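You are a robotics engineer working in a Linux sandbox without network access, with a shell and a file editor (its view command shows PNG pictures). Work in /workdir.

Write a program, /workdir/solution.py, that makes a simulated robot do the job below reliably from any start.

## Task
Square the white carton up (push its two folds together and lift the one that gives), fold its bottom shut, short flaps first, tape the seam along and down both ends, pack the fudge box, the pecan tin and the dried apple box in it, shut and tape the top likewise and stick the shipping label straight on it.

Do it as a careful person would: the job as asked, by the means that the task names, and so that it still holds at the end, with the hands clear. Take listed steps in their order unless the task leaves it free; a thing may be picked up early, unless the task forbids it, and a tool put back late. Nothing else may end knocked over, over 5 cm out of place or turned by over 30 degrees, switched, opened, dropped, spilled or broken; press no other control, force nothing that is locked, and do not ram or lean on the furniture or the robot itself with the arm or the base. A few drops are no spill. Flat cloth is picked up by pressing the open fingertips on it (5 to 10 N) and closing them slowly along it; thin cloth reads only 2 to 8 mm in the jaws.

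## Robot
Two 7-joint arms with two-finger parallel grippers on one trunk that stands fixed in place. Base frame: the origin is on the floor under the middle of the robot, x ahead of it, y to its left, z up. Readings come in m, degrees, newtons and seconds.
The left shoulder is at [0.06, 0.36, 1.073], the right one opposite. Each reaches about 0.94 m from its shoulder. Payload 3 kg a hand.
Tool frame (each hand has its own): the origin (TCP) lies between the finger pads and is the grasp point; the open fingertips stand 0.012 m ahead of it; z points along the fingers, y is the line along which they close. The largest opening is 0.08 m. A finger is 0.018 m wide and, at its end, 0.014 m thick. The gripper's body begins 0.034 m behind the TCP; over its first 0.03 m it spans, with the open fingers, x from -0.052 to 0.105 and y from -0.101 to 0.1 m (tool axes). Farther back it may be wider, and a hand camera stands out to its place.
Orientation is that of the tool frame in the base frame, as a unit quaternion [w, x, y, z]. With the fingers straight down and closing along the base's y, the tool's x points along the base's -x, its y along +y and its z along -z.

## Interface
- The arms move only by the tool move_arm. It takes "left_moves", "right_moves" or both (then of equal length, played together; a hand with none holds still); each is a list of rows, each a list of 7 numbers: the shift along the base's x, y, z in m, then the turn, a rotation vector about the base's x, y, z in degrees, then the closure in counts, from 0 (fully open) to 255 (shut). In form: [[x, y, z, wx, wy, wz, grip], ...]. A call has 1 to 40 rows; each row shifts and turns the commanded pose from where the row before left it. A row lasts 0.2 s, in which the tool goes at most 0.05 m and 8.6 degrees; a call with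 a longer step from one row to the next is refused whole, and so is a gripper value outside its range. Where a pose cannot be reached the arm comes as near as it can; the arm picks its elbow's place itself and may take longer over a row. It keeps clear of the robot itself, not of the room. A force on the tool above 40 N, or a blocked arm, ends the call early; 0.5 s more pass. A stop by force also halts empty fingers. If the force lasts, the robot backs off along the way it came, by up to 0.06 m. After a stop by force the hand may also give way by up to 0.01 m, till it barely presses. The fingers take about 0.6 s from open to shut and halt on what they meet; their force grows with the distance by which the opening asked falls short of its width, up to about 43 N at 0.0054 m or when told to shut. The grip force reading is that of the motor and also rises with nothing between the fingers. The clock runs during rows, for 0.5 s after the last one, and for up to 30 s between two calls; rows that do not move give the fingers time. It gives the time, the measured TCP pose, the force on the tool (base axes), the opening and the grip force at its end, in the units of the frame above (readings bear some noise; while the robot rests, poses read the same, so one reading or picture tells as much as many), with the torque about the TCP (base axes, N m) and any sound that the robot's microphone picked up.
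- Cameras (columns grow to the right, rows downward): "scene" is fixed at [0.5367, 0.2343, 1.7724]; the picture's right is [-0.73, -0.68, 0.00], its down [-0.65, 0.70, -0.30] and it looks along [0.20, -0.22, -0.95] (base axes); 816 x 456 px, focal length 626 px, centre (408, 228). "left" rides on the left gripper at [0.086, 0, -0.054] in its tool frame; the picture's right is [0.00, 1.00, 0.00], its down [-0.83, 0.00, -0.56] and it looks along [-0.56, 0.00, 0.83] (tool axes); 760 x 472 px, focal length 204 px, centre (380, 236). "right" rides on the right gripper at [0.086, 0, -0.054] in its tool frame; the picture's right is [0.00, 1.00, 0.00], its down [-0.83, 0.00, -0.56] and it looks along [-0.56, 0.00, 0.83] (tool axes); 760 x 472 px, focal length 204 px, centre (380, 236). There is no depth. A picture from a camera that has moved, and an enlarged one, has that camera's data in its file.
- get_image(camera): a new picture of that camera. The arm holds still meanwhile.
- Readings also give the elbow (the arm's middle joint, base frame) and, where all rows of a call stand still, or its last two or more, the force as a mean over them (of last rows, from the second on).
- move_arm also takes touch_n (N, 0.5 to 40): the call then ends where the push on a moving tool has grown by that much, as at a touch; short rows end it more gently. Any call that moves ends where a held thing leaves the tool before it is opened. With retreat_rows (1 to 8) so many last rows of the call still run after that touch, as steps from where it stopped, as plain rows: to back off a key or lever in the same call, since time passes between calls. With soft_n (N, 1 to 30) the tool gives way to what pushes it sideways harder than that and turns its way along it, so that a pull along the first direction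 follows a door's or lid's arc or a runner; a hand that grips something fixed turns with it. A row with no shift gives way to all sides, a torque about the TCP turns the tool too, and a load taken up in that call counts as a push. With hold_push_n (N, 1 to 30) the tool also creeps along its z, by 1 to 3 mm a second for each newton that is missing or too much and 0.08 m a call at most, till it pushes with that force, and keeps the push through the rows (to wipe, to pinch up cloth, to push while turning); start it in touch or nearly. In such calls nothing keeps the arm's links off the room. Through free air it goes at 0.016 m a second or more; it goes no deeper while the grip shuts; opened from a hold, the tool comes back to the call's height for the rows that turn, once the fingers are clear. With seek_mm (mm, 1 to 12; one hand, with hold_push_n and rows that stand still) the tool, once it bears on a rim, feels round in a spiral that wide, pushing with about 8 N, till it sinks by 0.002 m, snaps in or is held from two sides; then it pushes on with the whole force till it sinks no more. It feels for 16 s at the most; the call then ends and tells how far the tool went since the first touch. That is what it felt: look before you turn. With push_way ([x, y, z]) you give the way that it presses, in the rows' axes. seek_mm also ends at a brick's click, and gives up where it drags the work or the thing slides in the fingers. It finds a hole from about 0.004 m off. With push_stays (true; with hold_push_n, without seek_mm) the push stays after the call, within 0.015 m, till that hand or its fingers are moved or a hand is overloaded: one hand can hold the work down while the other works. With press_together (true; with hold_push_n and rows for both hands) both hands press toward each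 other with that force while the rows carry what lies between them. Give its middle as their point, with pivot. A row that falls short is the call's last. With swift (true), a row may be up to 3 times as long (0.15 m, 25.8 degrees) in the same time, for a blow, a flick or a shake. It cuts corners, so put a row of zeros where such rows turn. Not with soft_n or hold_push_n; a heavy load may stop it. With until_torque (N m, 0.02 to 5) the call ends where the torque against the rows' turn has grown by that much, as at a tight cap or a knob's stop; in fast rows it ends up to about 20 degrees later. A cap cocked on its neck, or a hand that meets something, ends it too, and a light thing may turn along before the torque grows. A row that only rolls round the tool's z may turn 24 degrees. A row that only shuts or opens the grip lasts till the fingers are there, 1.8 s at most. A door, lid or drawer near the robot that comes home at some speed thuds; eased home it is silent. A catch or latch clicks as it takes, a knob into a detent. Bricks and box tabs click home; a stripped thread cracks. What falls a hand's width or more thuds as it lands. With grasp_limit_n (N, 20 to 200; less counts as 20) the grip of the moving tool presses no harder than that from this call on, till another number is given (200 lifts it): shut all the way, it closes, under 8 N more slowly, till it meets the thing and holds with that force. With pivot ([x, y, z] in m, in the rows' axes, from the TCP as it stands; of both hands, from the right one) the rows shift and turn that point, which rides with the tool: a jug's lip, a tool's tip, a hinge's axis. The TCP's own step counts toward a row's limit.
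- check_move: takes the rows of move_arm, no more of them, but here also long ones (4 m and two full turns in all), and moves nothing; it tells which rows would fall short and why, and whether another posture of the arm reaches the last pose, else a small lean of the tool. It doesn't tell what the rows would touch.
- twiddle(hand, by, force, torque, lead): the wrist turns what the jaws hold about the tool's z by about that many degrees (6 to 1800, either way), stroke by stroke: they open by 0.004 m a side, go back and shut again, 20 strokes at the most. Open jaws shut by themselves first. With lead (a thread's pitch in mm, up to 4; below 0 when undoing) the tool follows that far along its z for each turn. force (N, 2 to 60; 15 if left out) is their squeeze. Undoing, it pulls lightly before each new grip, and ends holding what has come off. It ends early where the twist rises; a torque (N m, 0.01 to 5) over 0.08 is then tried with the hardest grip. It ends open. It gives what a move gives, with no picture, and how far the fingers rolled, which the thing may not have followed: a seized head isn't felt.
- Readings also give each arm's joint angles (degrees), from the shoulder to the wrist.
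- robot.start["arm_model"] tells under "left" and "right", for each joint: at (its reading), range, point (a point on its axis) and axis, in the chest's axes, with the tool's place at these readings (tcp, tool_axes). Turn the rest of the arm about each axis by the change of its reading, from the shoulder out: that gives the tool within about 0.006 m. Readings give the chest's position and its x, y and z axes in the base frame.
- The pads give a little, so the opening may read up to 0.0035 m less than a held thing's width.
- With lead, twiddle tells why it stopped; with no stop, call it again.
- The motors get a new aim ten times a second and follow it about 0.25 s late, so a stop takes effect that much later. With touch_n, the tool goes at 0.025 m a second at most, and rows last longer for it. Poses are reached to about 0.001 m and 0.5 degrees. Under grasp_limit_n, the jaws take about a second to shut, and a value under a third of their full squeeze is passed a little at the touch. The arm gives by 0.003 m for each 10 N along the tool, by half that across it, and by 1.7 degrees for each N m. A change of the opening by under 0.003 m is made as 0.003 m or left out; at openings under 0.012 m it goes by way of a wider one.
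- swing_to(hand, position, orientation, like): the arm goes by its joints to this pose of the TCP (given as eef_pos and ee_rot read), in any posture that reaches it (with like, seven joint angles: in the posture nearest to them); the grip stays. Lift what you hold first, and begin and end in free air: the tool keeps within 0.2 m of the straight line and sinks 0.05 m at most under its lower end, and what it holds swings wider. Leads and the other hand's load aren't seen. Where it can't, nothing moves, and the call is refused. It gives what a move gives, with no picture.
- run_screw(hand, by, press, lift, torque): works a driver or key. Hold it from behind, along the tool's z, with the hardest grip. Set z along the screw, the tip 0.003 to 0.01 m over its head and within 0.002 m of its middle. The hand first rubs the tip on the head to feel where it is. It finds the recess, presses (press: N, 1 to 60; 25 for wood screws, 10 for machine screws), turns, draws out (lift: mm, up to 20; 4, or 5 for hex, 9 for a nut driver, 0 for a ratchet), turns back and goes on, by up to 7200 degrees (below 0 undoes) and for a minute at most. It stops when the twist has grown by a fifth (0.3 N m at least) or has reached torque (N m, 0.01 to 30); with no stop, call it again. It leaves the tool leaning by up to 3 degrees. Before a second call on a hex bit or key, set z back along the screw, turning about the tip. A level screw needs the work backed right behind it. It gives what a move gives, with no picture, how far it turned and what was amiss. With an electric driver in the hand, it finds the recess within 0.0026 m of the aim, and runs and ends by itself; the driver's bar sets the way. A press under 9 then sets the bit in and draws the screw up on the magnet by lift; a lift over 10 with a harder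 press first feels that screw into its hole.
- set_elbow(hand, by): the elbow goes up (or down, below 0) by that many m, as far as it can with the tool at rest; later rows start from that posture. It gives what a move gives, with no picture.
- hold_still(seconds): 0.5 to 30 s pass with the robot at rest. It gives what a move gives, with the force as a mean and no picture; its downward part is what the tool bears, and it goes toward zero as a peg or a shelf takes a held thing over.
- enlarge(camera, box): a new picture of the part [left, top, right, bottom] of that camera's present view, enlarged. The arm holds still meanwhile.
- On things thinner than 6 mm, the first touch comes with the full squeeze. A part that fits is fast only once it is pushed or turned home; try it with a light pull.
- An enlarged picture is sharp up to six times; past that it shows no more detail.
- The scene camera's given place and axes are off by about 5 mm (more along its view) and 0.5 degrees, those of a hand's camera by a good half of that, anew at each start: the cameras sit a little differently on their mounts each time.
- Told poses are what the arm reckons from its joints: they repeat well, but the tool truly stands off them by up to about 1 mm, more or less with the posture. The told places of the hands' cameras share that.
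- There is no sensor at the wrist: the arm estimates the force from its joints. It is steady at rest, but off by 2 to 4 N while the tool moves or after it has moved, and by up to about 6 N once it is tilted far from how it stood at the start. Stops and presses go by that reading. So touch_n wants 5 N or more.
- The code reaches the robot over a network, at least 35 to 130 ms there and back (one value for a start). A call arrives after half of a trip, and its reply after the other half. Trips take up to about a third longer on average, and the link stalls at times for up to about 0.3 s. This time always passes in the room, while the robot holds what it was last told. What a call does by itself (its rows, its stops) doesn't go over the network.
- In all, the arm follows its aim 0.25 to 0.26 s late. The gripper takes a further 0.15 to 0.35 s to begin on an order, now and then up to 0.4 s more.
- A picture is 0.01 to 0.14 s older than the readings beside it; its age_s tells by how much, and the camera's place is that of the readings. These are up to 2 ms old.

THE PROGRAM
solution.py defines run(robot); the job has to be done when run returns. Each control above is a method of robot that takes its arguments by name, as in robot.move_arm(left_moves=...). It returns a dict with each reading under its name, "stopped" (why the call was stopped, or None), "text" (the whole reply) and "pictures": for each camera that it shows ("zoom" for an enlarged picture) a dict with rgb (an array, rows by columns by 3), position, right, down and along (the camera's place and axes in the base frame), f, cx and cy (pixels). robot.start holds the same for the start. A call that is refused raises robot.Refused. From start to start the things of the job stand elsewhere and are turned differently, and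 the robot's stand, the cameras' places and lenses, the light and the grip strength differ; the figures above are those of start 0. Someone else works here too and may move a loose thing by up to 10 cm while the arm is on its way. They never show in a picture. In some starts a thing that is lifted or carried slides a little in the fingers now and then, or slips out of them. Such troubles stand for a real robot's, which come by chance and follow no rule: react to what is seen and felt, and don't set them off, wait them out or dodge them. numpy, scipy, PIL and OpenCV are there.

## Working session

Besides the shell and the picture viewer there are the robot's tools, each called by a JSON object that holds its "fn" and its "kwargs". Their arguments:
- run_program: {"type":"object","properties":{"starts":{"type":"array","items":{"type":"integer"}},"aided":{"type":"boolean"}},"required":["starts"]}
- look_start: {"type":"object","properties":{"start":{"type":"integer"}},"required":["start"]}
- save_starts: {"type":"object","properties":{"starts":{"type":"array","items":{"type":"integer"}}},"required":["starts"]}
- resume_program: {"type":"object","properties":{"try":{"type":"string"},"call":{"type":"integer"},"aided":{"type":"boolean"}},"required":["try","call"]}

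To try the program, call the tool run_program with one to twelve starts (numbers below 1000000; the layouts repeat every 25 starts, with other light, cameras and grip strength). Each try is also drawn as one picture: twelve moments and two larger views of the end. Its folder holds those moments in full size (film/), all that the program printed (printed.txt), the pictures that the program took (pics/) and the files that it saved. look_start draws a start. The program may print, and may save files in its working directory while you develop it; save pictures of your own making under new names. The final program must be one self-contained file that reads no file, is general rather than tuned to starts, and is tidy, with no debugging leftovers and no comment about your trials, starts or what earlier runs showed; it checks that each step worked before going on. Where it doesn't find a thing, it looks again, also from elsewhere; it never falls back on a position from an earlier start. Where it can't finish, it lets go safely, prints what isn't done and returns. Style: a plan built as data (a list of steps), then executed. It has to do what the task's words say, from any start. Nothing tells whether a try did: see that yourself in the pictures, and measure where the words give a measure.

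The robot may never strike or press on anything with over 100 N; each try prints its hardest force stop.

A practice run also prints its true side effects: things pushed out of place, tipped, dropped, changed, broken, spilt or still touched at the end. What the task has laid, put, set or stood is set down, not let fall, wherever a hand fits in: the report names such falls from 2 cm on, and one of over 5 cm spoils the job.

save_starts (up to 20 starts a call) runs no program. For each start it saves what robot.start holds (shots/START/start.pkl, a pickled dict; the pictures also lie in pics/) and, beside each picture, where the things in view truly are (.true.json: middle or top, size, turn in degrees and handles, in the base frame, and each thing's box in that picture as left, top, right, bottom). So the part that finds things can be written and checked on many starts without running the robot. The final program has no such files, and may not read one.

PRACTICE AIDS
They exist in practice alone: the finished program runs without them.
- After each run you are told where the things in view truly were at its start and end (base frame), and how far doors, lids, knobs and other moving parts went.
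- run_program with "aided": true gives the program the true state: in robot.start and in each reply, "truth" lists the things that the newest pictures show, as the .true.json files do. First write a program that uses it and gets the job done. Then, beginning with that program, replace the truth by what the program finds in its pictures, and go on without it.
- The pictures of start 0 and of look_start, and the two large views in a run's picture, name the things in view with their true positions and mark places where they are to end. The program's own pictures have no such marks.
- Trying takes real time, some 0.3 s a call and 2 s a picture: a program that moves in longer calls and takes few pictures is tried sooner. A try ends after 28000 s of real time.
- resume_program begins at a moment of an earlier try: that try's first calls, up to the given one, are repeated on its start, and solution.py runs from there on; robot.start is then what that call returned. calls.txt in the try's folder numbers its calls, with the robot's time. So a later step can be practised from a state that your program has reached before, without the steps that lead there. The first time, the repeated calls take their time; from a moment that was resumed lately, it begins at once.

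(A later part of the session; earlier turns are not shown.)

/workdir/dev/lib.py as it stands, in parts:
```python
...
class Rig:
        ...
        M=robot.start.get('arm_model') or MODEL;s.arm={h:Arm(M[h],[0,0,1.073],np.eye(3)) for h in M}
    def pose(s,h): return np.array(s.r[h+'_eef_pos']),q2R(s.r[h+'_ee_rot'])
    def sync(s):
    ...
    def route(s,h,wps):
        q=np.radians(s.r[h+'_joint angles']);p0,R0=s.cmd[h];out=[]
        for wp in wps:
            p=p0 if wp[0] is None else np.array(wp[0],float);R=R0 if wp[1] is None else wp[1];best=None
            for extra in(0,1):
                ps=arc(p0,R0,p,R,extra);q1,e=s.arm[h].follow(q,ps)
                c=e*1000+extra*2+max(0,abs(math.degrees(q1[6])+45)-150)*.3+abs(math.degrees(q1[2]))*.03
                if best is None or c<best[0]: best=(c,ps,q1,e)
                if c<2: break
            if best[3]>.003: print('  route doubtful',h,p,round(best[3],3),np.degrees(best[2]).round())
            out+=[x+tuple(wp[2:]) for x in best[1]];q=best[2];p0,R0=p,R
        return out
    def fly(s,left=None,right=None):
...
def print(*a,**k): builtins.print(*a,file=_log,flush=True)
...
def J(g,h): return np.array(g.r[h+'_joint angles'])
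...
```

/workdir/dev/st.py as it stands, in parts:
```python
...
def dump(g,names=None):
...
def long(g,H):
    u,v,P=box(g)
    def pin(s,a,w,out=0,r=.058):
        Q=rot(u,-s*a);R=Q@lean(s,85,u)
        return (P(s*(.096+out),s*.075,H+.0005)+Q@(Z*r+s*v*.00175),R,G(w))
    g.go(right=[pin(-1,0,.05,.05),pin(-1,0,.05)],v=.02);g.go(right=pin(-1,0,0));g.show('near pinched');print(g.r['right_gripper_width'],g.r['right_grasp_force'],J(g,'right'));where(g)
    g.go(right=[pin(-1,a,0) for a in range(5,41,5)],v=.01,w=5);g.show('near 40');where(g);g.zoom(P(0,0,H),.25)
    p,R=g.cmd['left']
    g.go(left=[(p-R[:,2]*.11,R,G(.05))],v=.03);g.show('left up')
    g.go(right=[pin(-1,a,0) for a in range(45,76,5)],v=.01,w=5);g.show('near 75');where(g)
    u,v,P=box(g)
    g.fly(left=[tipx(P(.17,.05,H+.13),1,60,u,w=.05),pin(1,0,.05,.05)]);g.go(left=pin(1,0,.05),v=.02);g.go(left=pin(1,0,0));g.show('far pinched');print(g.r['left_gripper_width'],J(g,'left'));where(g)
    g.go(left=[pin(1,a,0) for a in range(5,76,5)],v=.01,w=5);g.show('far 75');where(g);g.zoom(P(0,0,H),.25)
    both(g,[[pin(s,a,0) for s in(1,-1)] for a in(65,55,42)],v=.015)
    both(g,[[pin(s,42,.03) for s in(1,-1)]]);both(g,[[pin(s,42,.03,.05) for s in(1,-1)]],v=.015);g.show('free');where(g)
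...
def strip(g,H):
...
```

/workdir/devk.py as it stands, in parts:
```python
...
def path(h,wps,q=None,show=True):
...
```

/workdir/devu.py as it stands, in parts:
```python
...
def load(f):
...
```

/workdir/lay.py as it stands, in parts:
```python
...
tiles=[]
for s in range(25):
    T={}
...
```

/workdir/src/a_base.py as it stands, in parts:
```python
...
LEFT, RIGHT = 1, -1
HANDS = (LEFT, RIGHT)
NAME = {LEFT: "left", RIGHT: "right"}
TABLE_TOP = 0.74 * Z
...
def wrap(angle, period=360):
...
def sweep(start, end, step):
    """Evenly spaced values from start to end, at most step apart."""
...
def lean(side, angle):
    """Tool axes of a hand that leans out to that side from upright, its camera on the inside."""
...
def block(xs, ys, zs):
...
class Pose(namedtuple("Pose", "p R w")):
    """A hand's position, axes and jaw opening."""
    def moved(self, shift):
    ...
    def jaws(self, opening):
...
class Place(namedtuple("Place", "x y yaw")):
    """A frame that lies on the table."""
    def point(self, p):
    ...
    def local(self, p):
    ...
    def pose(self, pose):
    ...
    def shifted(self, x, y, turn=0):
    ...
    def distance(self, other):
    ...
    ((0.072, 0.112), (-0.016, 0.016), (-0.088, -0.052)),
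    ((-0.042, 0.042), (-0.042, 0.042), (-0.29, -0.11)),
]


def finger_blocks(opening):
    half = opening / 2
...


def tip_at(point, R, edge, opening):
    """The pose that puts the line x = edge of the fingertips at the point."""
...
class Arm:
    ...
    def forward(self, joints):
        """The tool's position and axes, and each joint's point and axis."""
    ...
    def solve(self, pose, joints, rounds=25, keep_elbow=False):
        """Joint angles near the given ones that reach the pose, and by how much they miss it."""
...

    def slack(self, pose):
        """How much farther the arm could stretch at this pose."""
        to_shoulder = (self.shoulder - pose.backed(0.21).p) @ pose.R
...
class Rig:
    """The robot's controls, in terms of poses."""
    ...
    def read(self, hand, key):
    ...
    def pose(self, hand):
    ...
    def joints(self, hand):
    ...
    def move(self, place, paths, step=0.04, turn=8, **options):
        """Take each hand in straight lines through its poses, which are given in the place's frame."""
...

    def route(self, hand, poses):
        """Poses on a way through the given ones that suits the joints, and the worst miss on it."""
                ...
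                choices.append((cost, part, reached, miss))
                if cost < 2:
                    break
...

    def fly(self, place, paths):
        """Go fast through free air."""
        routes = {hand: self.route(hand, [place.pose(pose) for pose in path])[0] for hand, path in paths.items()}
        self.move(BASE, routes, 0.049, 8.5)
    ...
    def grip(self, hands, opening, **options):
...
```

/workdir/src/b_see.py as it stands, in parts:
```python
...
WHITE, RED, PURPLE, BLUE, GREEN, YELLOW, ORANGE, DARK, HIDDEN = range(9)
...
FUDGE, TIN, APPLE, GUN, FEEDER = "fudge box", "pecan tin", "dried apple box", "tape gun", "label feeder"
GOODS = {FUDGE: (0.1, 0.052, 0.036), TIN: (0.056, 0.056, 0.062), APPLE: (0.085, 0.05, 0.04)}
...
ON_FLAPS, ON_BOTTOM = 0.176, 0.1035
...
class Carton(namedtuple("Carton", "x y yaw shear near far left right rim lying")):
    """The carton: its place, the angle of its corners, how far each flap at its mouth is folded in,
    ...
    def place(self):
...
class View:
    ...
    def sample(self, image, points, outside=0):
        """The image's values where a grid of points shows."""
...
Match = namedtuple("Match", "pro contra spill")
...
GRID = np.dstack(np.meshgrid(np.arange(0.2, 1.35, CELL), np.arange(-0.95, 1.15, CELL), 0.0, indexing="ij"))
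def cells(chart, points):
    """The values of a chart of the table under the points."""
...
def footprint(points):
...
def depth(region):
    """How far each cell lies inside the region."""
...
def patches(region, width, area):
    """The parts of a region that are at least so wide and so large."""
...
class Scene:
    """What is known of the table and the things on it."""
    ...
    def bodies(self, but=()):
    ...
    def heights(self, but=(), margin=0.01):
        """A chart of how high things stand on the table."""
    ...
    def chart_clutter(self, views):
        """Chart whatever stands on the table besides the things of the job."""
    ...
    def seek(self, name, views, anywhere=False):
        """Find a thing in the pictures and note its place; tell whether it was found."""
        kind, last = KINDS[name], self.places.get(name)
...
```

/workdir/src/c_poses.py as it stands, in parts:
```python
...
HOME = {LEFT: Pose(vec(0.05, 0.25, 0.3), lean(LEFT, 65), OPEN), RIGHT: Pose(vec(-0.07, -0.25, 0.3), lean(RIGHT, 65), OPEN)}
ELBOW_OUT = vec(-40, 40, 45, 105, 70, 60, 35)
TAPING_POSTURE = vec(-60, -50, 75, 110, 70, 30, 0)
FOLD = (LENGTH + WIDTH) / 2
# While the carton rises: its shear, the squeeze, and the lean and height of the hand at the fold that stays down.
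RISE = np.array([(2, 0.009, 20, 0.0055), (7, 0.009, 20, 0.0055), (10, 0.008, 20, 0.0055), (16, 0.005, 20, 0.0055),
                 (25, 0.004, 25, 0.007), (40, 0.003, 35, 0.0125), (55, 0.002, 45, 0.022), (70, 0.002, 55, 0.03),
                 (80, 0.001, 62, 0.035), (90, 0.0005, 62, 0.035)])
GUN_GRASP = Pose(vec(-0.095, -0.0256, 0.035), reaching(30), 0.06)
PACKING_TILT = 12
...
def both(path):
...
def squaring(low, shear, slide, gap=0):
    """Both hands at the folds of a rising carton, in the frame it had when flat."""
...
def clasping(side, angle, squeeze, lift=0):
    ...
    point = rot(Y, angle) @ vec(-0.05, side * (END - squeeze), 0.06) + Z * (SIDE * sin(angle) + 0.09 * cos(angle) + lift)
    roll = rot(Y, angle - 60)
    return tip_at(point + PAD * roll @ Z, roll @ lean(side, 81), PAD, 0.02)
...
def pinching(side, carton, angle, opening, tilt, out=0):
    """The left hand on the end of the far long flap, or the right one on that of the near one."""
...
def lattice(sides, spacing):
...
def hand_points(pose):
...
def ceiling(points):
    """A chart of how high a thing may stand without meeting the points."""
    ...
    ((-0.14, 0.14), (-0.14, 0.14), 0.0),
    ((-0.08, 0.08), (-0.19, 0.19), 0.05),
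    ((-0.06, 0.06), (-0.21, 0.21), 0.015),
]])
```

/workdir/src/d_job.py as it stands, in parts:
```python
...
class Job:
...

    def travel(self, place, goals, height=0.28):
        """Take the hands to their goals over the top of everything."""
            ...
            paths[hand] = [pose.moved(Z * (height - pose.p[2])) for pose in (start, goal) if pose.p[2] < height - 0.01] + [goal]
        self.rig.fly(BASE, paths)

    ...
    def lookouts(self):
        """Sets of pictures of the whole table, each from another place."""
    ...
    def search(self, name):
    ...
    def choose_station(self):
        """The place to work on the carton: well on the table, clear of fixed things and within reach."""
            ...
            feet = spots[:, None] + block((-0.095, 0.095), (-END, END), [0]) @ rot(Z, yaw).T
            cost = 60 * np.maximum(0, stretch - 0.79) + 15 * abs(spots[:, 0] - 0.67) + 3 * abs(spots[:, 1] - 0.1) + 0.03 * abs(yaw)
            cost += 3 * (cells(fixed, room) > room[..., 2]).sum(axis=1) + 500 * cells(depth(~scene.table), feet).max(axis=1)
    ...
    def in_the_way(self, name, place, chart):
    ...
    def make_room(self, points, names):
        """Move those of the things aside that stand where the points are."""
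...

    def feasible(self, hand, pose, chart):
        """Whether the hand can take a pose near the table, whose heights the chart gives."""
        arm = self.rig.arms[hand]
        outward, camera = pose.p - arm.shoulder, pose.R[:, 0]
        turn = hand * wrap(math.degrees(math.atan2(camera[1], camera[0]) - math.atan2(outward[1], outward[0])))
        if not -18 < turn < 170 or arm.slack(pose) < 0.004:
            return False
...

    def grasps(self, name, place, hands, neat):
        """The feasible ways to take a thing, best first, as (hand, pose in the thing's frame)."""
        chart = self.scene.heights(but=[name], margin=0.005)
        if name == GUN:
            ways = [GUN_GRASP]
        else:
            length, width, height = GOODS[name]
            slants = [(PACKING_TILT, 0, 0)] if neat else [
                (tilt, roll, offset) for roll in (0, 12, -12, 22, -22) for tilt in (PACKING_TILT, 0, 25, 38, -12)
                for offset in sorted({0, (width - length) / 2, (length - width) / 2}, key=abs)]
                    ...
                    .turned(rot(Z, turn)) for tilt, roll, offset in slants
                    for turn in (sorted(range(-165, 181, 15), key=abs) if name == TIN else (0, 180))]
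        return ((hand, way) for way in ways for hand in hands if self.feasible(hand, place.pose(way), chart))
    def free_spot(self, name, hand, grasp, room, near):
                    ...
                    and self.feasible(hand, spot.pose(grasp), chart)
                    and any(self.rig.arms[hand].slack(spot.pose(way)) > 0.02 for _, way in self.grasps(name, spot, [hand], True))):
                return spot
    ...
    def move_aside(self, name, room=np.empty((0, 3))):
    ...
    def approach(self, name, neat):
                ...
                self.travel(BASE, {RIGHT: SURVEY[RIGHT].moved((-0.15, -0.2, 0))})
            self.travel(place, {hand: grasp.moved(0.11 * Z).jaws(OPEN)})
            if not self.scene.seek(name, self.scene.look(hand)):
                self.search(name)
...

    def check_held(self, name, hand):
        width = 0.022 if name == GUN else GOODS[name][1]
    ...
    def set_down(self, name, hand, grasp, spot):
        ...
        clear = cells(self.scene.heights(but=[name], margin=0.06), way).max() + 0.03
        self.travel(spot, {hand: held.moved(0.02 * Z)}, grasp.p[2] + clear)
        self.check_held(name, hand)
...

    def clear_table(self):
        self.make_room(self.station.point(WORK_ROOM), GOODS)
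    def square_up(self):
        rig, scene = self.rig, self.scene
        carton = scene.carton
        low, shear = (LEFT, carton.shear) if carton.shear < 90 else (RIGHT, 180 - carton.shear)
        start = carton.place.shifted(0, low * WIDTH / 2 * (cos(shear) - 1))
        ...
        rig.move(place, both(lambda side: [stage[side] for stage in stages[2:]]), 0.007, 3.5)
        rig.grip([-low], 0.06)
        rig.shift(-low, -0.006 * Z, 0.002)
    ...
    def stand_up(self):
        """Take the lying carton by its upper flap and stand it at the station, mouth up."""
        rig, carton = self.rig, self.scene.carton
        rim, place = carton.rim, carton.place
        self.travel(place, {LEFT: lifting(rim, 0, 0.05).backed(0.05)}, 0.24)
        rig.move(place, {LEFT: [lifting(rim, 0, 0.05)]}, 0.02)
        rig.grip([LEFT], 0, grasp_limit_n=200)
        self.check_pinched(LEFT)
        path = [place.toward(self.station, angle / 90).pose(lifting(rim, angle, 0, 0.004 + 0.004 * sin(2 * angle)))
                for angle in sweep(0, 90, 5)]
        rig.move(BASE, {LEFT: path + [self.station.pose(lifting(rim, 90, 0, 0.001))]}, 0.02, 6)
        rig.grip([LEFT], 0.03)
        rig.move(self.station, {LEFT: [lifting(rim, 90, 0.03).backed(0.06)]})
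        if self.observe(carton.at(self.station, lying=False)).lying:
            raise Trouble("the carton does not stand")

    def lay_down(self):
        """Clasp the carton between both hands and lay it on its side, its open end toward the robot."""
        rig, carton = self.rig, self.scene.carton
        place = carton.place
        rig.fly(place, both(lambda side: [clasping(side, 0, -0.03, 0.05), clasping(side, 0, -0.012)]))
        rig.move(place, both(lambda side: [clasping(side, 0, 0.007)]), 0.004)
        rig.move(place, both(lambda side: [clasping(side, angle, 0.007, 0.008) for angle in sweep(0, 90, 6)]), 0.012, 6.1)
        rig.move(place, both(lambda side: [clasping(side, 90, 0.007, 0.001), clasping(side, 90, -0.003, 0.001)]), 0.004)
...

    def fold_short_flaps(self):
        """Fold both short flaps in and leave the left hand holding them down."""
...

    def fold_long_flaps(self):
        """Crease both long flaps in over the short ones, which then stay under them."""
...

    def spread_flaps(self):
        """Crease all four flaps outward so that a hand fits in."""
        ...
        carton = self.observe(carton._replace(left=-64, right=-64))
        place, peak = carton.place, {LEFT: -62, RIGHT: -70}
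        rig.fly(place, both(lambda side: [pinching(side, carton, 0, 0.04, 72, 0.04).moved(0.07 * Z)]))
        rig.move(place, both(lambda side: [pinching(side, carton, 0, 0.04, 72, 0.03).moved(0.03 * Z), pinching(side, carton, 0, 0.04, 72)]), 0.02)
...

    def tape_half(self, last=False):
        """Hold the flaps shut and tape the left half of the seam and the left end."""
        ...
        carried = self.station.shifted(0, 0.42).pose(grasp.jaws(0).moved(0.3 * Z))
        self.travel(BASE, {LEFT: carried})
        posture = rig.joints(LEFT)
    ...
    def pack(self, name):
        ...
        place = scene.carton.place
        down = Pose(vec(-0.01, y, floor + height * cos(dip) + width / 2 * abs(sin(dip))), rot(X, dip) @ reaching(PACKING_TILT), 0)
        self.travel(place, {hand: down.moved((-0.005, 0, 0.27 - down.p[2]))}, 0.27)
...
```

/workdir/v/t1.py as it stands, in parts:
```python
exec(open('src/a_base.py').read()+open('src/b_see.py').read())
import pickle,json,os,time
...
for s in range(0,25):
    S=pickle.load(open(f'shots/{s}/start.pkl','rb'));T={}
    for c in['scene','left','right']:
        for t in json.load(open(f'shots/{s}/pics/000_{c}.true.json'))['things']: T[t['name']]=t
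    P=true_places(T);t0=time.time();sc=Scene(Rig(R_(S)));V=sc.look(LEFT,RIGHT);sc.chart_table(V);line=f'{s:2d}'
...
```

```bash
cd /workdir && cat > dev/truth.py <<'EOF'
def true_places(T):
    o={}
    for n,t in T.items():
        if n in GOODS: o[n]=Place(*t['centre'][:2],t['yaw']+90*(n==APPLE))
        if n=='blue tape gun': o[GUN]=Place(*t['handles'][0][:2],t['yaw']).shifted(.123,.0256)
        if n=='shipping label': o[FEEDER]=Place(*t['centre'][:2],t['yaw']+90)
        if n=='white carton inside': o['carton']=Place(*t['top'][:2],t['yaw']+90).shifted(.044,-.075)
    return o
EOF
cat > v/mklay.py <<'EOF'
exec(open('src/a_base.py').read()+open('src/b_see.py').read()+open('dev/truth.py').read())
import pickle,json
class R_:
    def __init__(s,S): s.start=S
    def get_image(s,camera): return s.start
L={}
for s in range(25):
    S=pickle.load(open(f'shots/{s}/start.pkl','rb'));T={}
    for c in['scene','left','right']:
        for t in json.load(open(f'shots/{s}/pics/000_{c}.true.json'))['things']: T[t['name']]=t
    P=true_places(T);sc=Scene(Rig(R_(S)));V=sc.look(LEFT,RIGHT,'scene')
    C=np.array([v.sample(v.colours,GRID,HIDDEN) for v in V]);red=((C==RED).sum(0)>=1)&(((C!=RED)&(C!=HIDDEN)).sum(0)==0)&(((C==RED).sum(0)>=2)|(GRID[...,0]>.65))
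    sc.table=footprint(GRID[patches(red,.02,.003)]);c=P.pop('carton');rev=abs(wrap(c.yaw))>90
    sc.carton=Carton(c.x,c.y,wrap(c.yaw,180),178 if rev else 2,0,0,0,0,ON_FLAPS,True);sc.places=P
    if GUN not in P and not sc.seek(GUN,V): print('no gun',s)
    sc.chart_clutter(V[2:]);sc.clutter&=GRID[...,0]>.8
    L[s]=({k:tuple(v) for k,v in sc.places.items()},tuple(sc.carton),sc.table,sc.clutter,{k:v for k,v in S.items() if k!='pictures'})
pickle.dump(L,open('dev/layouts.pkl','wb'))
EOF
python3 - < v/mklay.py
cat > v/fake.py <<'EOF'
import glob,pickle,os,time,traceback
exec(compile(''.join(open(f).read() for f in sorted(glob.glob('src/*.py'))),'sol','exec'))
from PIL import Image
np.set_printoptions(precision=3,suppress=True,linewidth=170)
L=pickle.load(open('dev/layouts.pkl','rb'));VERB=os.environ.get('V')
class Fake:
    class Refused(Exception): pass
    def __init__(s,S): s.start=S;s.t=0;s.calls=0;s.pics=0;s.notes={};s.pts=[]
    def bind(s,job):
        s.job=job;s.q={h:job.rig.joints(h) for h in HANDS};s.aim=dict(job.rig.aim)
    def note(s,k,v,extra=''):
        if k not in s.notes or v>s.notes[k][0]: s.notes[k]=(round(float(v),3),extra)
    def reply(s):
        r={'stopped':None}
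        for h in HANDS:
            a=s.aim[h];n=NAME[h];r.update({n+'_eef_pos':a.p+TABLE_TOP,n+'_ee_rot':np.roll(Rotation.from_matrix(a.R).as_quat(),1),n+'_gripper_width':a.w,n+'_joint angles':s.q[h],n+'_force':[0,0,0]})
        return r
    def check(s,chart):
        P={}
        for h in HANDS:
            a=s.aim[h];J=s.job.rig.arms[h].forward(s.q[h])[2];ball=np.vstack([np.eye(3),-np.eye(3)])
            P[h]=np.vstack([hand_points(a),J[5]+ball*.055,(J[5]*.7+J[3]*.3)+ball*.06]);p=P[h]
            pen=(cells(chart,p)-p[:,2])*cells(s.job.scene.table,p)
            if pen.max()>.002 and not(pen[:len(HAND_POINTS)].max()<=.002 and pen[-12:].max()<=.002): s.note('hit'+NAME[h][0],pen.max(),p[pen.argmax()])
            if s.rec: s.pts.append(s.job.station.local(p[p[:,2]<.1]))
        d=np.linalg.norm(P[1][::5,None]-P[-1][::5],axis=2).min()
        if d<.03: s.note('hands',.03-d)
    def move_arm(s,left_moves=None,right_moves=None,**kw):
        s.calls+=1;chart=s.job.scene.heights(but=['carton']+[GUN]*s.gun,margin=0)
        for i in range(len(left_moves or right_moves)):
            for h,rows in((LEFT,left_moves),(RIGHT,right_moves)):
                if not rows: continue
                r=np.array(rows[i]);assert np.linalg.norm(r[:3])<=.05 and np.linalg.norm(r[3:6])<=8.6
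                a=s.aim[h];a=s.aim[h]=Pose(a.p+r[:3],Rotation.from_rotvec(r[3:6],degrees=True).as_matrix()@a.R,.08*(1-r[6]/255))
                q,miss=s.job.rig.arms[h].solve(a,s.q[h],40)
                if abs(q-s.q[h]).max()>35: s.note('jump'+NAME[h][0],abs(q-s.q[h]).max(),q.round())
                s.q[h]=q
                if miss>.002: s.note('miss'+NAME[h][0],miss,(q.round(),round(s.job.rig.arms[h].slack(a),3)))
            s.t+=.2
            if i%2==0: s.check(chart)
        s.check(chart);s.t+=.5;return s.reply()
    def swing_to(s,hand,position,orientation,like):
        h=LEFT if hand=='left' else RIGHT;s.aim[h]=a=Pose(np.array(position)-TABLE_TOP,Rotation.from_quat(np.roll(orientation,-1)).as_matrix(),s.aim[h].w)
        q,miss=s.job.rig.arms[h].solve(a,like,100);s.t+=6
        if VERB: print('    swing',hand,s.q[h].round(),q.round())
        s.q[h]=q
        if miss>.002: s.note('swing',miss,q.round())
        return s.reply()
def look(self,*c): self.rig.robot.pics+=len(c);return []
Scene.look=look;Scene.seek=lambda *a,**k:True
Scene.fit_carton=lambda self,v,g,*a,**k:(g[0],Match(1,0,0))
for n in('check_pinched','check_held','check_taped','check_packed','check_label'): setattr(Job,n,lambda *a,**k:None)
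def feel(self,place,poses,d,f): self.rig.move(place,{LEFT:poses[:6]});return 5
Job.feel=feel
if os.path.exists('dev/fake_more.py'): exec(open('dev/fake_more.py').read())
tiles=[];allp=[]
for s in eval(os.environ.get('S','range(25)')):
    places,carton,table,clutter,S=L[s];f=Fake(S);job=Job(f);f.bind(job);sc=job.scene;t0=time.time()
    sc.places={k:Place(*v) for k,v in places.items()};sc.carton=Carton(*carton);sc.table=table;sc.clutter=clutter;f.rec=0;f.gun=0
    im=np.zeros(GRID.shape,np.uint8);im[table]=(90,30,30);im[clutter]=(120,120,60)
    def draw(col):
        for b in sc.bodies(): m=footprint(b);im[m&(depth(m)<.008)]=col
    draw((150,150,150))
    next(job.lookouts());job.station=job.choose_station()
    print(s,'station',np.array(job.station),'D',round(job.station.distance((.06,-.36)),3))
    for i,st in enumerate(PLAN[1:],1):
        f.notes={};before=dict(sc.places);n=st.action.__name__;f.rec=n in('fold_short_flaps','fold_long_flaps','spin','lay_down','spread_flaps');f.gun=n=='tape_half'
        try: st.action(job,*st.arguments)
        except Exception as e: print('  ',i,n,'EXC',repr(e) if isinstance(e,Trouble) else traceback.format_exc()[-400:]);break
        mv=[k[:5] for k in sc.places if sc.places[k].distance(before[k])>.001]
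        if f.notes or(mv and n!='tape_half'): print('  ',i,n,mv or '',str(f.notes or '').replace('array',''))
        if n=='spin' and i<10: draw((0,255,0))
    if VERB or s==0: print('   time',round(f.t),'calls',f.calls,'pics',f.pics,round(time.time()-t0))
    t=np.ascontiguousarray(im[30:190,70:360][::-1,::-1]);cv2.putText(t,str(s),(3,14),0,.5,(255,255,255));tiles.append(t);allp+=f.pts
tiles+=[tiles[0]*0]*(-len(tiles)%5)
Image.fromarray(np.vstack([np.hstack(tiles[i:i+5]) for i in range(0,len(tiles),5)])).save('v/a.png')
if VERB:
    p=np.vstack(allp)
    for y in np.arange(.28,-.3,-.02): print(f'{y:5.2f}',' '.join((lambda m:f'{p[m,2].min()*1000:3.0f}' if m.any() else '  .')((abs(p[:,0]-x)<=.01)&(abs(p[:,1]-y)<=.01)) for x in np.arange(-.22,.22,.02)))
EOF
V=1 S='[12]' python3 - < v/fake.py
```

```text
no gun 11
12 station [0.67 0.04 0.  ] D 0.729
    swing right [ -3.   9.   1. 123.  70.  75.  51.] [-44.  12.  45. 123.  64.  68.  53.]
   4 fold_short_flaps  {'hands': (0.016, '')}
   6 tape_half EXC Trouble("the tape gun can't be reached")
   time 112 calls 50 pics 11 2
 0.28   .   .   .   .   .   .   .   .   .   .   .   .   .   .   .   .   .   .   .   .   .   .
 0.26   .   .   .   .   .   .   .   .   .   .   .   .   .   .   .   .   .   .   .   .   .   .
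 0.24   .   .   .   .   .   .   .   .   .   .   .   .   .   .   .   .   .   .   .   .   .   .
 0.22   .   .   .   .   .   .   .   .   .   .   .   .   .   .   .   .   .   .   .   .   .   .
 0.20   .   .   .   .   .   .   .   .   .  96  93  87   .   .   .   .   .   .   .   .   .   .
 0.18   .   .   .   .   .   .   .   .   .  96  93  90  87   .   .   .   .   .   .   .   .   .
 0.16   .   .   .   .   .   .   .   .   .  95  92  89  86   .   .   .   .   .   .   .   .   .
 0.14   .   .   .   .   .   .   .   .   .   .  92  89  86   .   .   .   .   .   .   .   .   .
 0.12   .   .   .   .   .   .   .   .   .   .  92  89   .   .   .   .   .   .   .   .   .   .
 0.10   .   .   .   .   .   .   .   .   .   .   .   .   .   .   .   .   .   .   .   .   .   .
 0.08   .   .   .   .   .   .   .   .   .   .   .   .   .   .   .   .   .   .   .   .   .   .
 0.06   .   .   .   .   .   .   .   .   .   .   .   .   .   .   .   .   .   .   .   .   .   .
 0.04   .   .   .   .   .   .   .   .   .   .   .   .   .   .   .   .   .   .   .   .   .   .
 0.02   .   .   .   .   .   .   .   .   .   .   .   .   .   .   .   .   .   .   .   .   .   .
-0.00   .   .   .   .   .   .   .   .   .   .   .   .   .   .   .   .   .   .   .   .   .   .
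-0.02   .   .   .   .   .   .   .   .   .   .   .   .   .   .   .   .   .   .   .   .   .   .
-0.04   .   .   .   .   .   .   .   .   .   .   .   .   .   .   .   .   .   .   .   .   .   .
-0.06   .   .   .   .   .   .   .   .   .   .   .   .   .   .   .   .   .   .   .   .   .   .
-0.08   .   .   .   .   .   .   .   .   .   .   .   .   .   .   .   .   .   .   .   .   .   .
-0.10   .   .   .   .   .   .   .   .   .   .   .   .   .   .   .   .   .   .   .   .   .   .
-0.12   .   .   .   .   .   .   .   .   .   .   .  93  96   .   .   .   .   .   .   .   .   .
-0.14   .   .   .   .   .   .   .   .   .   .  89  89  97   .   .   .   .   .   .   .   .   .
-0.16   .   .   .   .   .   .   .   .   .   .   .  90  97   .   .   .   .   .   .   .   .   .
-0.18   .   .   .   .   .   .   .   .   .   .   .  90  98   .   .   .   .   .   .   .   .   .
-0.20   .   .   .   .   .   .   .   .   .   .   .  91  98   .   .   .   .   .   .   .   .   .
-0.22   .   .   .   .   .   .   .   .   .   .   .   .   .   .   .   .   .   .   .   .   .   .
-0.24   .   .   .   .   .   .   .   .   .   .   .   .   .   .   .   .   .   .   .   .   .   .
-0.26   .   .   .   .   .   .   .   .   .   .   .   .   .   .   .   .   .   .   .   .   .   .
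-0.28   .   .   .   .   .   .   .   .   .   .   .   .   .   .   .   .   .   .   .   .   .   .
-0.30   .   .   .   .   .   .   .   .   .   .   .   .   .   .   .   .   .   .   .   .   .   .
```

```bash
cd /workdir && python3 - <<'EOF'
import re
def sub(f,a,b):
    s=open(f).read();assert s.count(a)==1,(f,a,s.count(a));open(f,'w').write(s.replace(a,b))
open('dev/sub.py','w').write('''def sub(f,a,b):
    f='src/'+{'a':'a_base','b':'b_see','c':'c_poses','d':'d_job','e':'e_run'}[f]+'.py' if len(f)==1 else f
    s=open(f).read();assert s.count(a)==1,(f,a,s.count(a));open(f,'w').write(s.replace(a,b))
def redef(f,name,new,indent='    '):
    import re
    f='src/'+{'a':'a_base','b':'b_see','c':'c_poses','d':'d_job','e':'e_run'}[f]+'.py'
    s=open(f).read();m=re.search(r'^'+indent+'def '+name+r'\\(.*?\\n(?=\\n*(?:'+indent+r'\\S|\\S|\\Z))',s,re.S|re.M);assert m,name
    open(f,'w').write(s[:m.start()]+new.strip('\\n')+'\\n'+s[m.end():])
''')
exec(open('dev/sub.py').read())
redef('d','feasible','''
    def feasible(self, hand, pose, chart):
        """Whether the hand can take a pose near the table, whose heights the chart gives."""
        arm, points = self.rig.arms[hand], hand_points(pose)
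        return arm.slack(pose) > 0.004 and (points[:, 2] > cells(chart, points) + 0.003).all() and arm.posture(pose) is not None
''')
sub('a','''    def slack(self''','''    def posture(self, pose):
        """Joint angles for the pose that keep well off their limits, or None."""
        found = [self.solve(pose, start, 50) for start in POSTURES]
        margins = [(np.minimum(joints - self.low, self.high - joints).min(), joints) for joints, miss in found if miss < 0.001]
        margin, joints = max(margins, key=lambda pair: pair[0], default=(0, None))
        return joints if margin > 6 else None

    def slack(self''')
sub('a','''def finger_blocks''','''ELBOW_OUT = vec(-40, 40, 45, 105, 70, 60, 35)
POSTURES = [ELBOW_OUT, vec(0, 45, 0, 85, 0, 50, -40), vec(0, 45, 0, 85, 0, 50, -160)]


def finger_blocks''')
sub('a','''-0.29, -0.11)),
]


ELBOW''','''-0.29, -0.11)),
]
ELBOW''')
sub('c','ELBOW_OUT = vec(-40, 40, 45, 105, 70, 60, 35)\n','')
sub('d','''                    for turn in (sorted(range(-165, 181, 15), key=abs) if name == TIN else (0, 180))]''','''                    for turn in sorted(range(0, 360, 15 if name == TIN else 180), key=lambda turn: abs(wrap(place.yaw + turn + 20)))]''')
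sub('v/mklay.py',"print('no gun',s)","sc.places[GUN]=Place(.92,.6,-5)")
EOF
python3 - < v/mklay.py; V=1 S='[12]' python3 - < v/fake.py
```

```text
12 station [0.67 0.04 0.  ] D 0.729
    swing right [ -3.   9.   1. 123.  70.  75.  51.] [-44.  12.  45. 123.  64.  68.  53.]
   4 fold_short_flaps  {'hands': (0.016, '')}
    swing left [ -28.  -16.   21.  145.   24.   22. -207.] [-56. -20.  52. 127. 102.  30. -54.]
    swing left [-59. -21.  55. 127.  98.  27. -58.] [ -28.  -16.   21.  145.   24.   22. -207.]
    swing left [-12.  29.   3.  93.  63.  83.  57.] [-45.  37.  45.  95.  43.  70.  65.]
    swing left [-126.   32.  116.  142.  -48.   29. -155.] [-56. -20.  52. 127. 102.  30. -54.]
    swing left [-59. -21.  55. 127.  98.  27. -58.] [-126.   32.  116.  142.  -48.   29. -155.]
   9 lay_down  {'hitr': (0.008, ([ 0.814, -0.164,  0.067]))}
    swing left [ 15.  33. -31.  92.  77.  95.  54.] [-45.  37.  45.  95.  43.  70.  65.]
   11 spread_flaps  {'hands': (0.011, ''), 'jumpl': (38.409, ([  7.,  78., -16.,  41.,  90., 102., 117.])), 'missl': (0.022, (([  8.,  75., -16.,  47.,  90., 102., 117.]), -0.01))}
   12 pack EXC Trouble("the fudge box can't be reached")
   time 342 calls 130 pics 28 3
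 0.28   .   .   .   .   .   .   .   .   .   .   .   .   .   .   .  91   .   .   .   .   .   .
 0.26   .   .   .   .   .  92  59  76   .   .   .   .   .   .   .  88   .  93  75  87   .   .
 0.24   .   .   .   .  81  67  58  74   .   .   .   .   .  97  89  89   .  91  72  85   .   .
 0.22   .   .   .   .  80  67  57  73   .   .   .   .   .  95  87   .  98  79  70  82  70  54
 0.20   .   .   .   .  78  70  55  71   .  96  93  87   .  92  84   .  95  77  67  80  51  62
 0.18   .   .   .   .  78  68  55  54   .  96  93  90  87  93  85   .  84  74  65  79  48  55
 0.16   .   .   .   .   .  68  61  54   .  69  69  89  69  69   .   .  85  75  66  61  45  60
 0.14   .   .   .   .   .   .   .   .   .  76  76  89  76  76   .   .   .   .  89  58  42  57
 0.12   .   .   .   .   .   .   .   .   .   .  92  89   .   .   .   .   .   .   .   .  96  64
 0.10   .   .   .   .   .   .   .   .   .   .   .   .   .   .   .   .   .   .   .   .   .   .
 0.08   .   .   .   .   .   .   .   .   .   .   .   .   .   .   .   .   .   .   .   .   .   .
 0.06   .   .   .   .   .   .   .   .   .   .   .   .   .   .   .   .   .   .   .   .   .   .
 0.04   .   .   .   .   .   .   .   .   .   .   .   .   .   .   .   .   .   .   .   .   .   .
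 0.02   .   .   .   .   .   .   .   .   .   .   .   .   .   .   .   .   .   .   .   .   .   .
-0.00   .   .   .   .   .   .   .   .   .   .   .   .   .   .   .   .   .   .   .   .   .   .
-0.02   .   .   .   .   .   .   .   .   .   .   .   .   .   .   .   .   .   .   .   .   .   .
-0.04   .   .   .   .   .   .   .   .   .   .   .   .   .   .   .   .   .   .   .   .   .   .
-0.06   .   .   .   .   .   .   .   .   .   .   .   .   .   .   .   .   .   .   .   .   .   .
-0.08   .   .   .   .   .   .   .   .   .   .   .   .   .   .   .   .   .   .   .   .   .   .
-0.10   .   .   .   .   .   .   .   .   .   .   .   .   .   .   .   .   .   .   .   .   .   .
-0.12  88  48  82   .   .   .   .   .   .   .   .  93  96   .   .   .   .   .   .   .   .   .
-0.14  72  50  36  30  64   .   .   .   .  76  76  89  76  76   .   .   .   .   .   .   .   .
-0.16  53  44  38  32  83  68  61  54   .  70  70  90  70  70   .   .  85  75  66  91   .   .
-0.18  55  43  35  52  78  68  55  54   .  99  99  90  98  93  85   .  84  74  65  81   .   .
-0.20  57  45  37  71  78  70  55  71   .   .   .  91  98  92  84   .  95  77  67  80   .   .
-0.22   .  58  39  73  80  67  57  73   .   .   .   .   .  95  87   .  98  79  70  82   .   .
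-0.24   .   .   .  96  81  67  58  74   .   .   .   .   .  97  89  89   .  91  72  85   .   .
-0.26   .   .   .  92   .  92  59  76   .   .   .   .   .   .   .  88   .  93  75  87   .   .
-0.28   .   .   .  94   .   .   .   .   .   .   .   .   .   .   .  91   .   .   .   .   .   .
-0.30   .   .   .  97   .   .   .   .   .   .   .   .   .   .   .  94   .   .   .   .   .   .
```

```bash
cd /workdir && python3 - <<'EOF'
exec(open('dev/sub.py').read())
sub('c','angle - 60)','angle - 75)')
sub('c','''    ((-0.08, 0.08), (-0.19, 0.19), 0.05),
    ((-0.06, 0.06), (-0.21, 0.21), 0.015),
''','''    ((-0.08, 0.08), (-0.19, 0.19), 0.05),
    ((-0.08, 0.08), (-0.21, 0.21), 0.015),
    ((-0.12, -0.06), (-0.26, 0.26), 0.045),
    ((-0.24, -0.14), (-0.22, -0.12), 0.03),
    ((0.14, 0.22), (0.12, 0.22), 0.05),
''')
sub('d','3 * abs(spots[:, 1] - 0.1)','10 * abs(spots[:, 1] - 0.13)')
sub('d','''        chart = self.scene.heights(but=[name], margin=0.005)
        if name == GUN:
            ways = [GUN_GRASP]
        else:
''','''        chart = self.scene.heights(but=[name], margin=0.005)
        if name == GUN:
            ways = [GUN_GRASP]
        else:
            if ahead:
                chart[footprint(self.station.point(block((-0.135, 0.135), (-0.2, 0.2), [0])))] = ON_FLAPS
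''')
sub('d','''    def grasps(self, name, place, hands, neat):
        """The feasible ways to take a thing, best first, as (hand, pose in the thing's frame)."""''','''    def grasps(self, name, place, hands, neat, ahead=False):
        """The feasible ways to take a thing, best first, as (hand, pose in the thing's frame).

        Neat ones serve for packing; ahead allows for the open carton that is to stand at the station."""''')
sub('d','[hand], True))','[hand], True, True))')
redef('d','clear_table','''
    def plan_squaring(self):
        """Where and how the carton is to be squared, and the room that this takes."""
        carton = self.scene.carton
        low, shear = (LEFT, carton.shear) if carton.shear < 90 else (RIGHT, 180 - carton.shear)
        start = carton.place.shifted(0, low * WIDTH / 2 * (cos(shear) - 1))
        ready = squaring(low, shear, 0, 0.022)
        fixed = self.scene.heights(but=[*GOODS, GUN, "carton"])
        for shove in sweep(0, 0.14, 0.01):
            place = start.shifted(0, shove)
            points = hand_points(place.pose(ready[RIGHT]))
            if (points[:, 2] > cells(fixed, points) - 0.003).all():
                break
        slide = float(np.clip(WIDTH / 2 - low * place.local(self.station.point((0, 0, 0)))[1], 0.08, 0.14))
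        stages = [ready] + [squaring(low, angle, slide) for angle in [shear, *RISE[RISE[:, 0] > shear + 3, 0]]]
        room = [hand_points(place.pose(pose)) for stage in stages for pose in stage.values()]
        if shove:
            room += [place.point(lattice(((-0.125, 0.125), (0, FOLD), (0, 0)), 0.015)), hand_points(start.pose(SHOVING))]
        return low, place, shove, slide, stages, np.vstack(room)

    def clear_table(self):
        """Move aside what would be in the way of the work, or could not be taken from beside the carton."""
        room = np.vstack([self.plan_squaring()[-1], self.station.point(WORK_ROOM)])
        for name in sorted(GOODS, key=lambda name: -GOODS[name][2]):
            place = self.scene.places[name]
            if self.in_the_way(name, place, ceiling(room)) or not any(self.grasps(name, place, HANDS, True, True)):
                self.move_aside(name, room)
''')
s=open('src/d_job.py').read()
a=s.index("        rig, scene = self.rig, self.scene\n        carton = scene.carton\n        low, shear");b=s.index("        rig.grip([-low], 0.06)")
s=s[:a]+'''        rig, carton = self.rig, self.scene.carton
        low, place, shove, slide, (ready, *stages), room = self.plan_squaring()
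        self.make_room(room, [*GOODS, GUN])
        if shove:
            self.travel(place, {RIGHT: SHOVING.moved((0, -shove, 0.04))})
            rig.move(place, {RIGHT: [SHOVING.moved(-shove * Y), SHOVING.moved(0.008 * Y)]}, 0.01)
            rig.move(place, {RIGHT: [SHOVING.moved(0.1 * Z)]}, 0.02)
        self.travel(place, both(lambda side: ready[side].moved(0.02 * Z)), 0.14)
        rig.move(place, both(lambda side: [ready[side]]), 0.005)
        rig.move(place, both(lambda side: [stage[side] for stage in stages[:3]]), 0.003)
        rig.move(place, both(lambda side: [stage[side] for stage in stages[2:]]), 0.007, 3.5)
'''+s[b:]
open('src/d_job.py','w').write(s)
sub('c','GUN_GRASP =','SHOVING = tip_at(vec(0, -FOLD - 0.008, 0.003), lean(RIGHT, -14), PAD, 0.05)\nGUN_GRASP =')
# short way only for the gun
sub('a','def route(self, hand, poses):','def route(self, hand, poses, direct):')
sub('a','''                if cost < 2:''','''                if cost < 2 or direct:''')
sub('a','def fly(self, place, paths):','def fly(self, place, paths, direct=False):')
sub('a','for pose in path])[0]','for pose in path], direct)[0]')
sub('d','goals, height=0.28):','goals, height=0.28, direct=False):')
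sub('d','self.rig.fly(BASE, paths)','self.rig.fly(BASE, paths, direct)')
sub('d','.jaws(OPEN)})\n            if not self.scene.seek(name','.jaws(OPEN)}, direct=name == GUN)\n            if not self.scene.seek(name')
sub('d','grasp.p[2] + clear)','grasp.p[2] + clear, name == GUN)')
sub('d','{LEFT: carried})','{LEFT: carried}, direct=True)')
sub('d','''        place, peak = carton.place, {LEFT: -62, RIGHT: -70}
''','''        place = carton.place
        reachable = [angle for angle in range(-60, -35, 5) if rig.arms[LEFT].slack(place.pose(pinching(LEFT, carton, angle, 0, 72))) > 0.02]
        peak = {LEFT: min(reachable, default=-35), RIGHT: -72}
''')
sub('d','vec(-0.01, y, floor','vec(-0.014, y, floor')
EOF
V=1 S='[12]' python3 - < v/fake.py | awk 'NR<=16 || /^ ?-?0\.(1[2-9]|2[0-6])/' | cut -c1-170
```

```text
12 station [ 0.68  0.12 -5.  ] D 0.784
   4 fold_short_flaps  {'hands': (0.016, '')}
    swing left [  80.   24. -101.  129.   59.   40.  117.] [-63.  -7.  52. 119.  91.  36. -57.]
    swing left [-74.  -8.  62. 118.  87.  34. -62.] [  80.   24. -101.  129.   59.   40.  117.]
    swing left [  3.  46. -29.  71.  75. 107.  55.] [-45.  50.  45.  75.  30.  83.  70.]
    swing right [ 34.   7. -24. 127.  82.  65.  52.] [-33.   8.  45. 127.  77.  58.  53.]
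    swing left [  80.   24. -101.  129.   59.   40.  117.] [-63.  -7.  52. 119.  91.  36. -57.]
    swing left [-74.  -8.  62. 118.  87.  34. -62.] [  80.   24. -101.  129.   59.   40.  117.]
    swing left [  3.  46. -29.  71.  75. 107.  55.] [-45.  50.  45.  75.  30.  83.  70.]
   8 tape_half  {'jumpl': (35.548, ([ 31.,  52., -56.,  76.,  71.,  57., 117.]))}
    swing left [-62.  64.  75.  93. 162. -31. -92.] [-45.  50.  45.  75.  30.  83.  70.]
   10 stand_up  {'missl': (0.337, (([ -18.,   52.,   33.,   75.,  162.,  -31., -107.]), 0.091))}
   11 spread_flaps  {'hands': (0.011, '')}
    swing right [-115.  -11.  122.  127.   86.   70.   52.] [-33.   8.  45. 127.  77.  58.  53.]
   15 fold_short_flaps  {'hands': (0.016, '')}
   16 fold_long_flaps  {'hands': (0.009, '')}
 0.26   .   .   .   .   .  86  82  50  68  86  81  78  84   .   .   .  96   .   .  99   .   .
 0.24   .   .   .   .   .  61  57  49  67  85  78  77  78  97  89   .  97   .   .  97   .   .
 0.22   .   .   .   .   .  60  57  49  48  54  20  56  75  91  86   .   .   .  99  94   .   .
 0.20   .   .   .   .   .  60  55  51  28  26  19  37 100  88  84   .   .   .  96  91   .   .
 0.18   .   .   .   .   .  60  54  51  27  24  20  17  82  89  85   .   .  98  93  88   .  98
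 0.16   .   .   .   .   .   .  54  51  44  23  19  16  70  70   .   .   .  99  94  89   .  94
 0.14   .   .   .   .   .   .   .   .  45  25  21  15  33  76  82  82   .   .   .   .  89  98
 0.12   .   .   .   .   .   .  94  82  64  24  60  89  82  82  82  82  82  99   .   .   .   .
-0.12  85  44  78   .   .  97  94  82  82  82  82  82  66  30  61  82  82   .   .   .   .   .
-0.14  68  46  33  27  61   .   .  97  97  76  55  19  22  31  64  92   .   .   .   .   .   .
-0.16  49  40  35  29  81   .  54  51  47  70  70  20  24  27  44   .   .  99  94  89   .   .
-0.18  50  45  32  49  83  60  54  51  47  98  82  22  25  30  34  80   .  98  93  88   .   .
-0.20  53  42  34  51   .  60  55  51  48  99   .  41  23  28  35  73   .   .  96  91   .   .
-0.22   .  55  36  70  84  60  57  49  48   .  79  79  25  52  86   .   .   .  99  94   .   .
-0.24   .  95   .  93  87  61  57  49  67   .  78  78  78  85  89   .  97   .   .  97   .   .
-0.26   . 100  98  89   .  86  82  50  68   .  84  82  84  89  99   .  96   .   .  99   .   .
```

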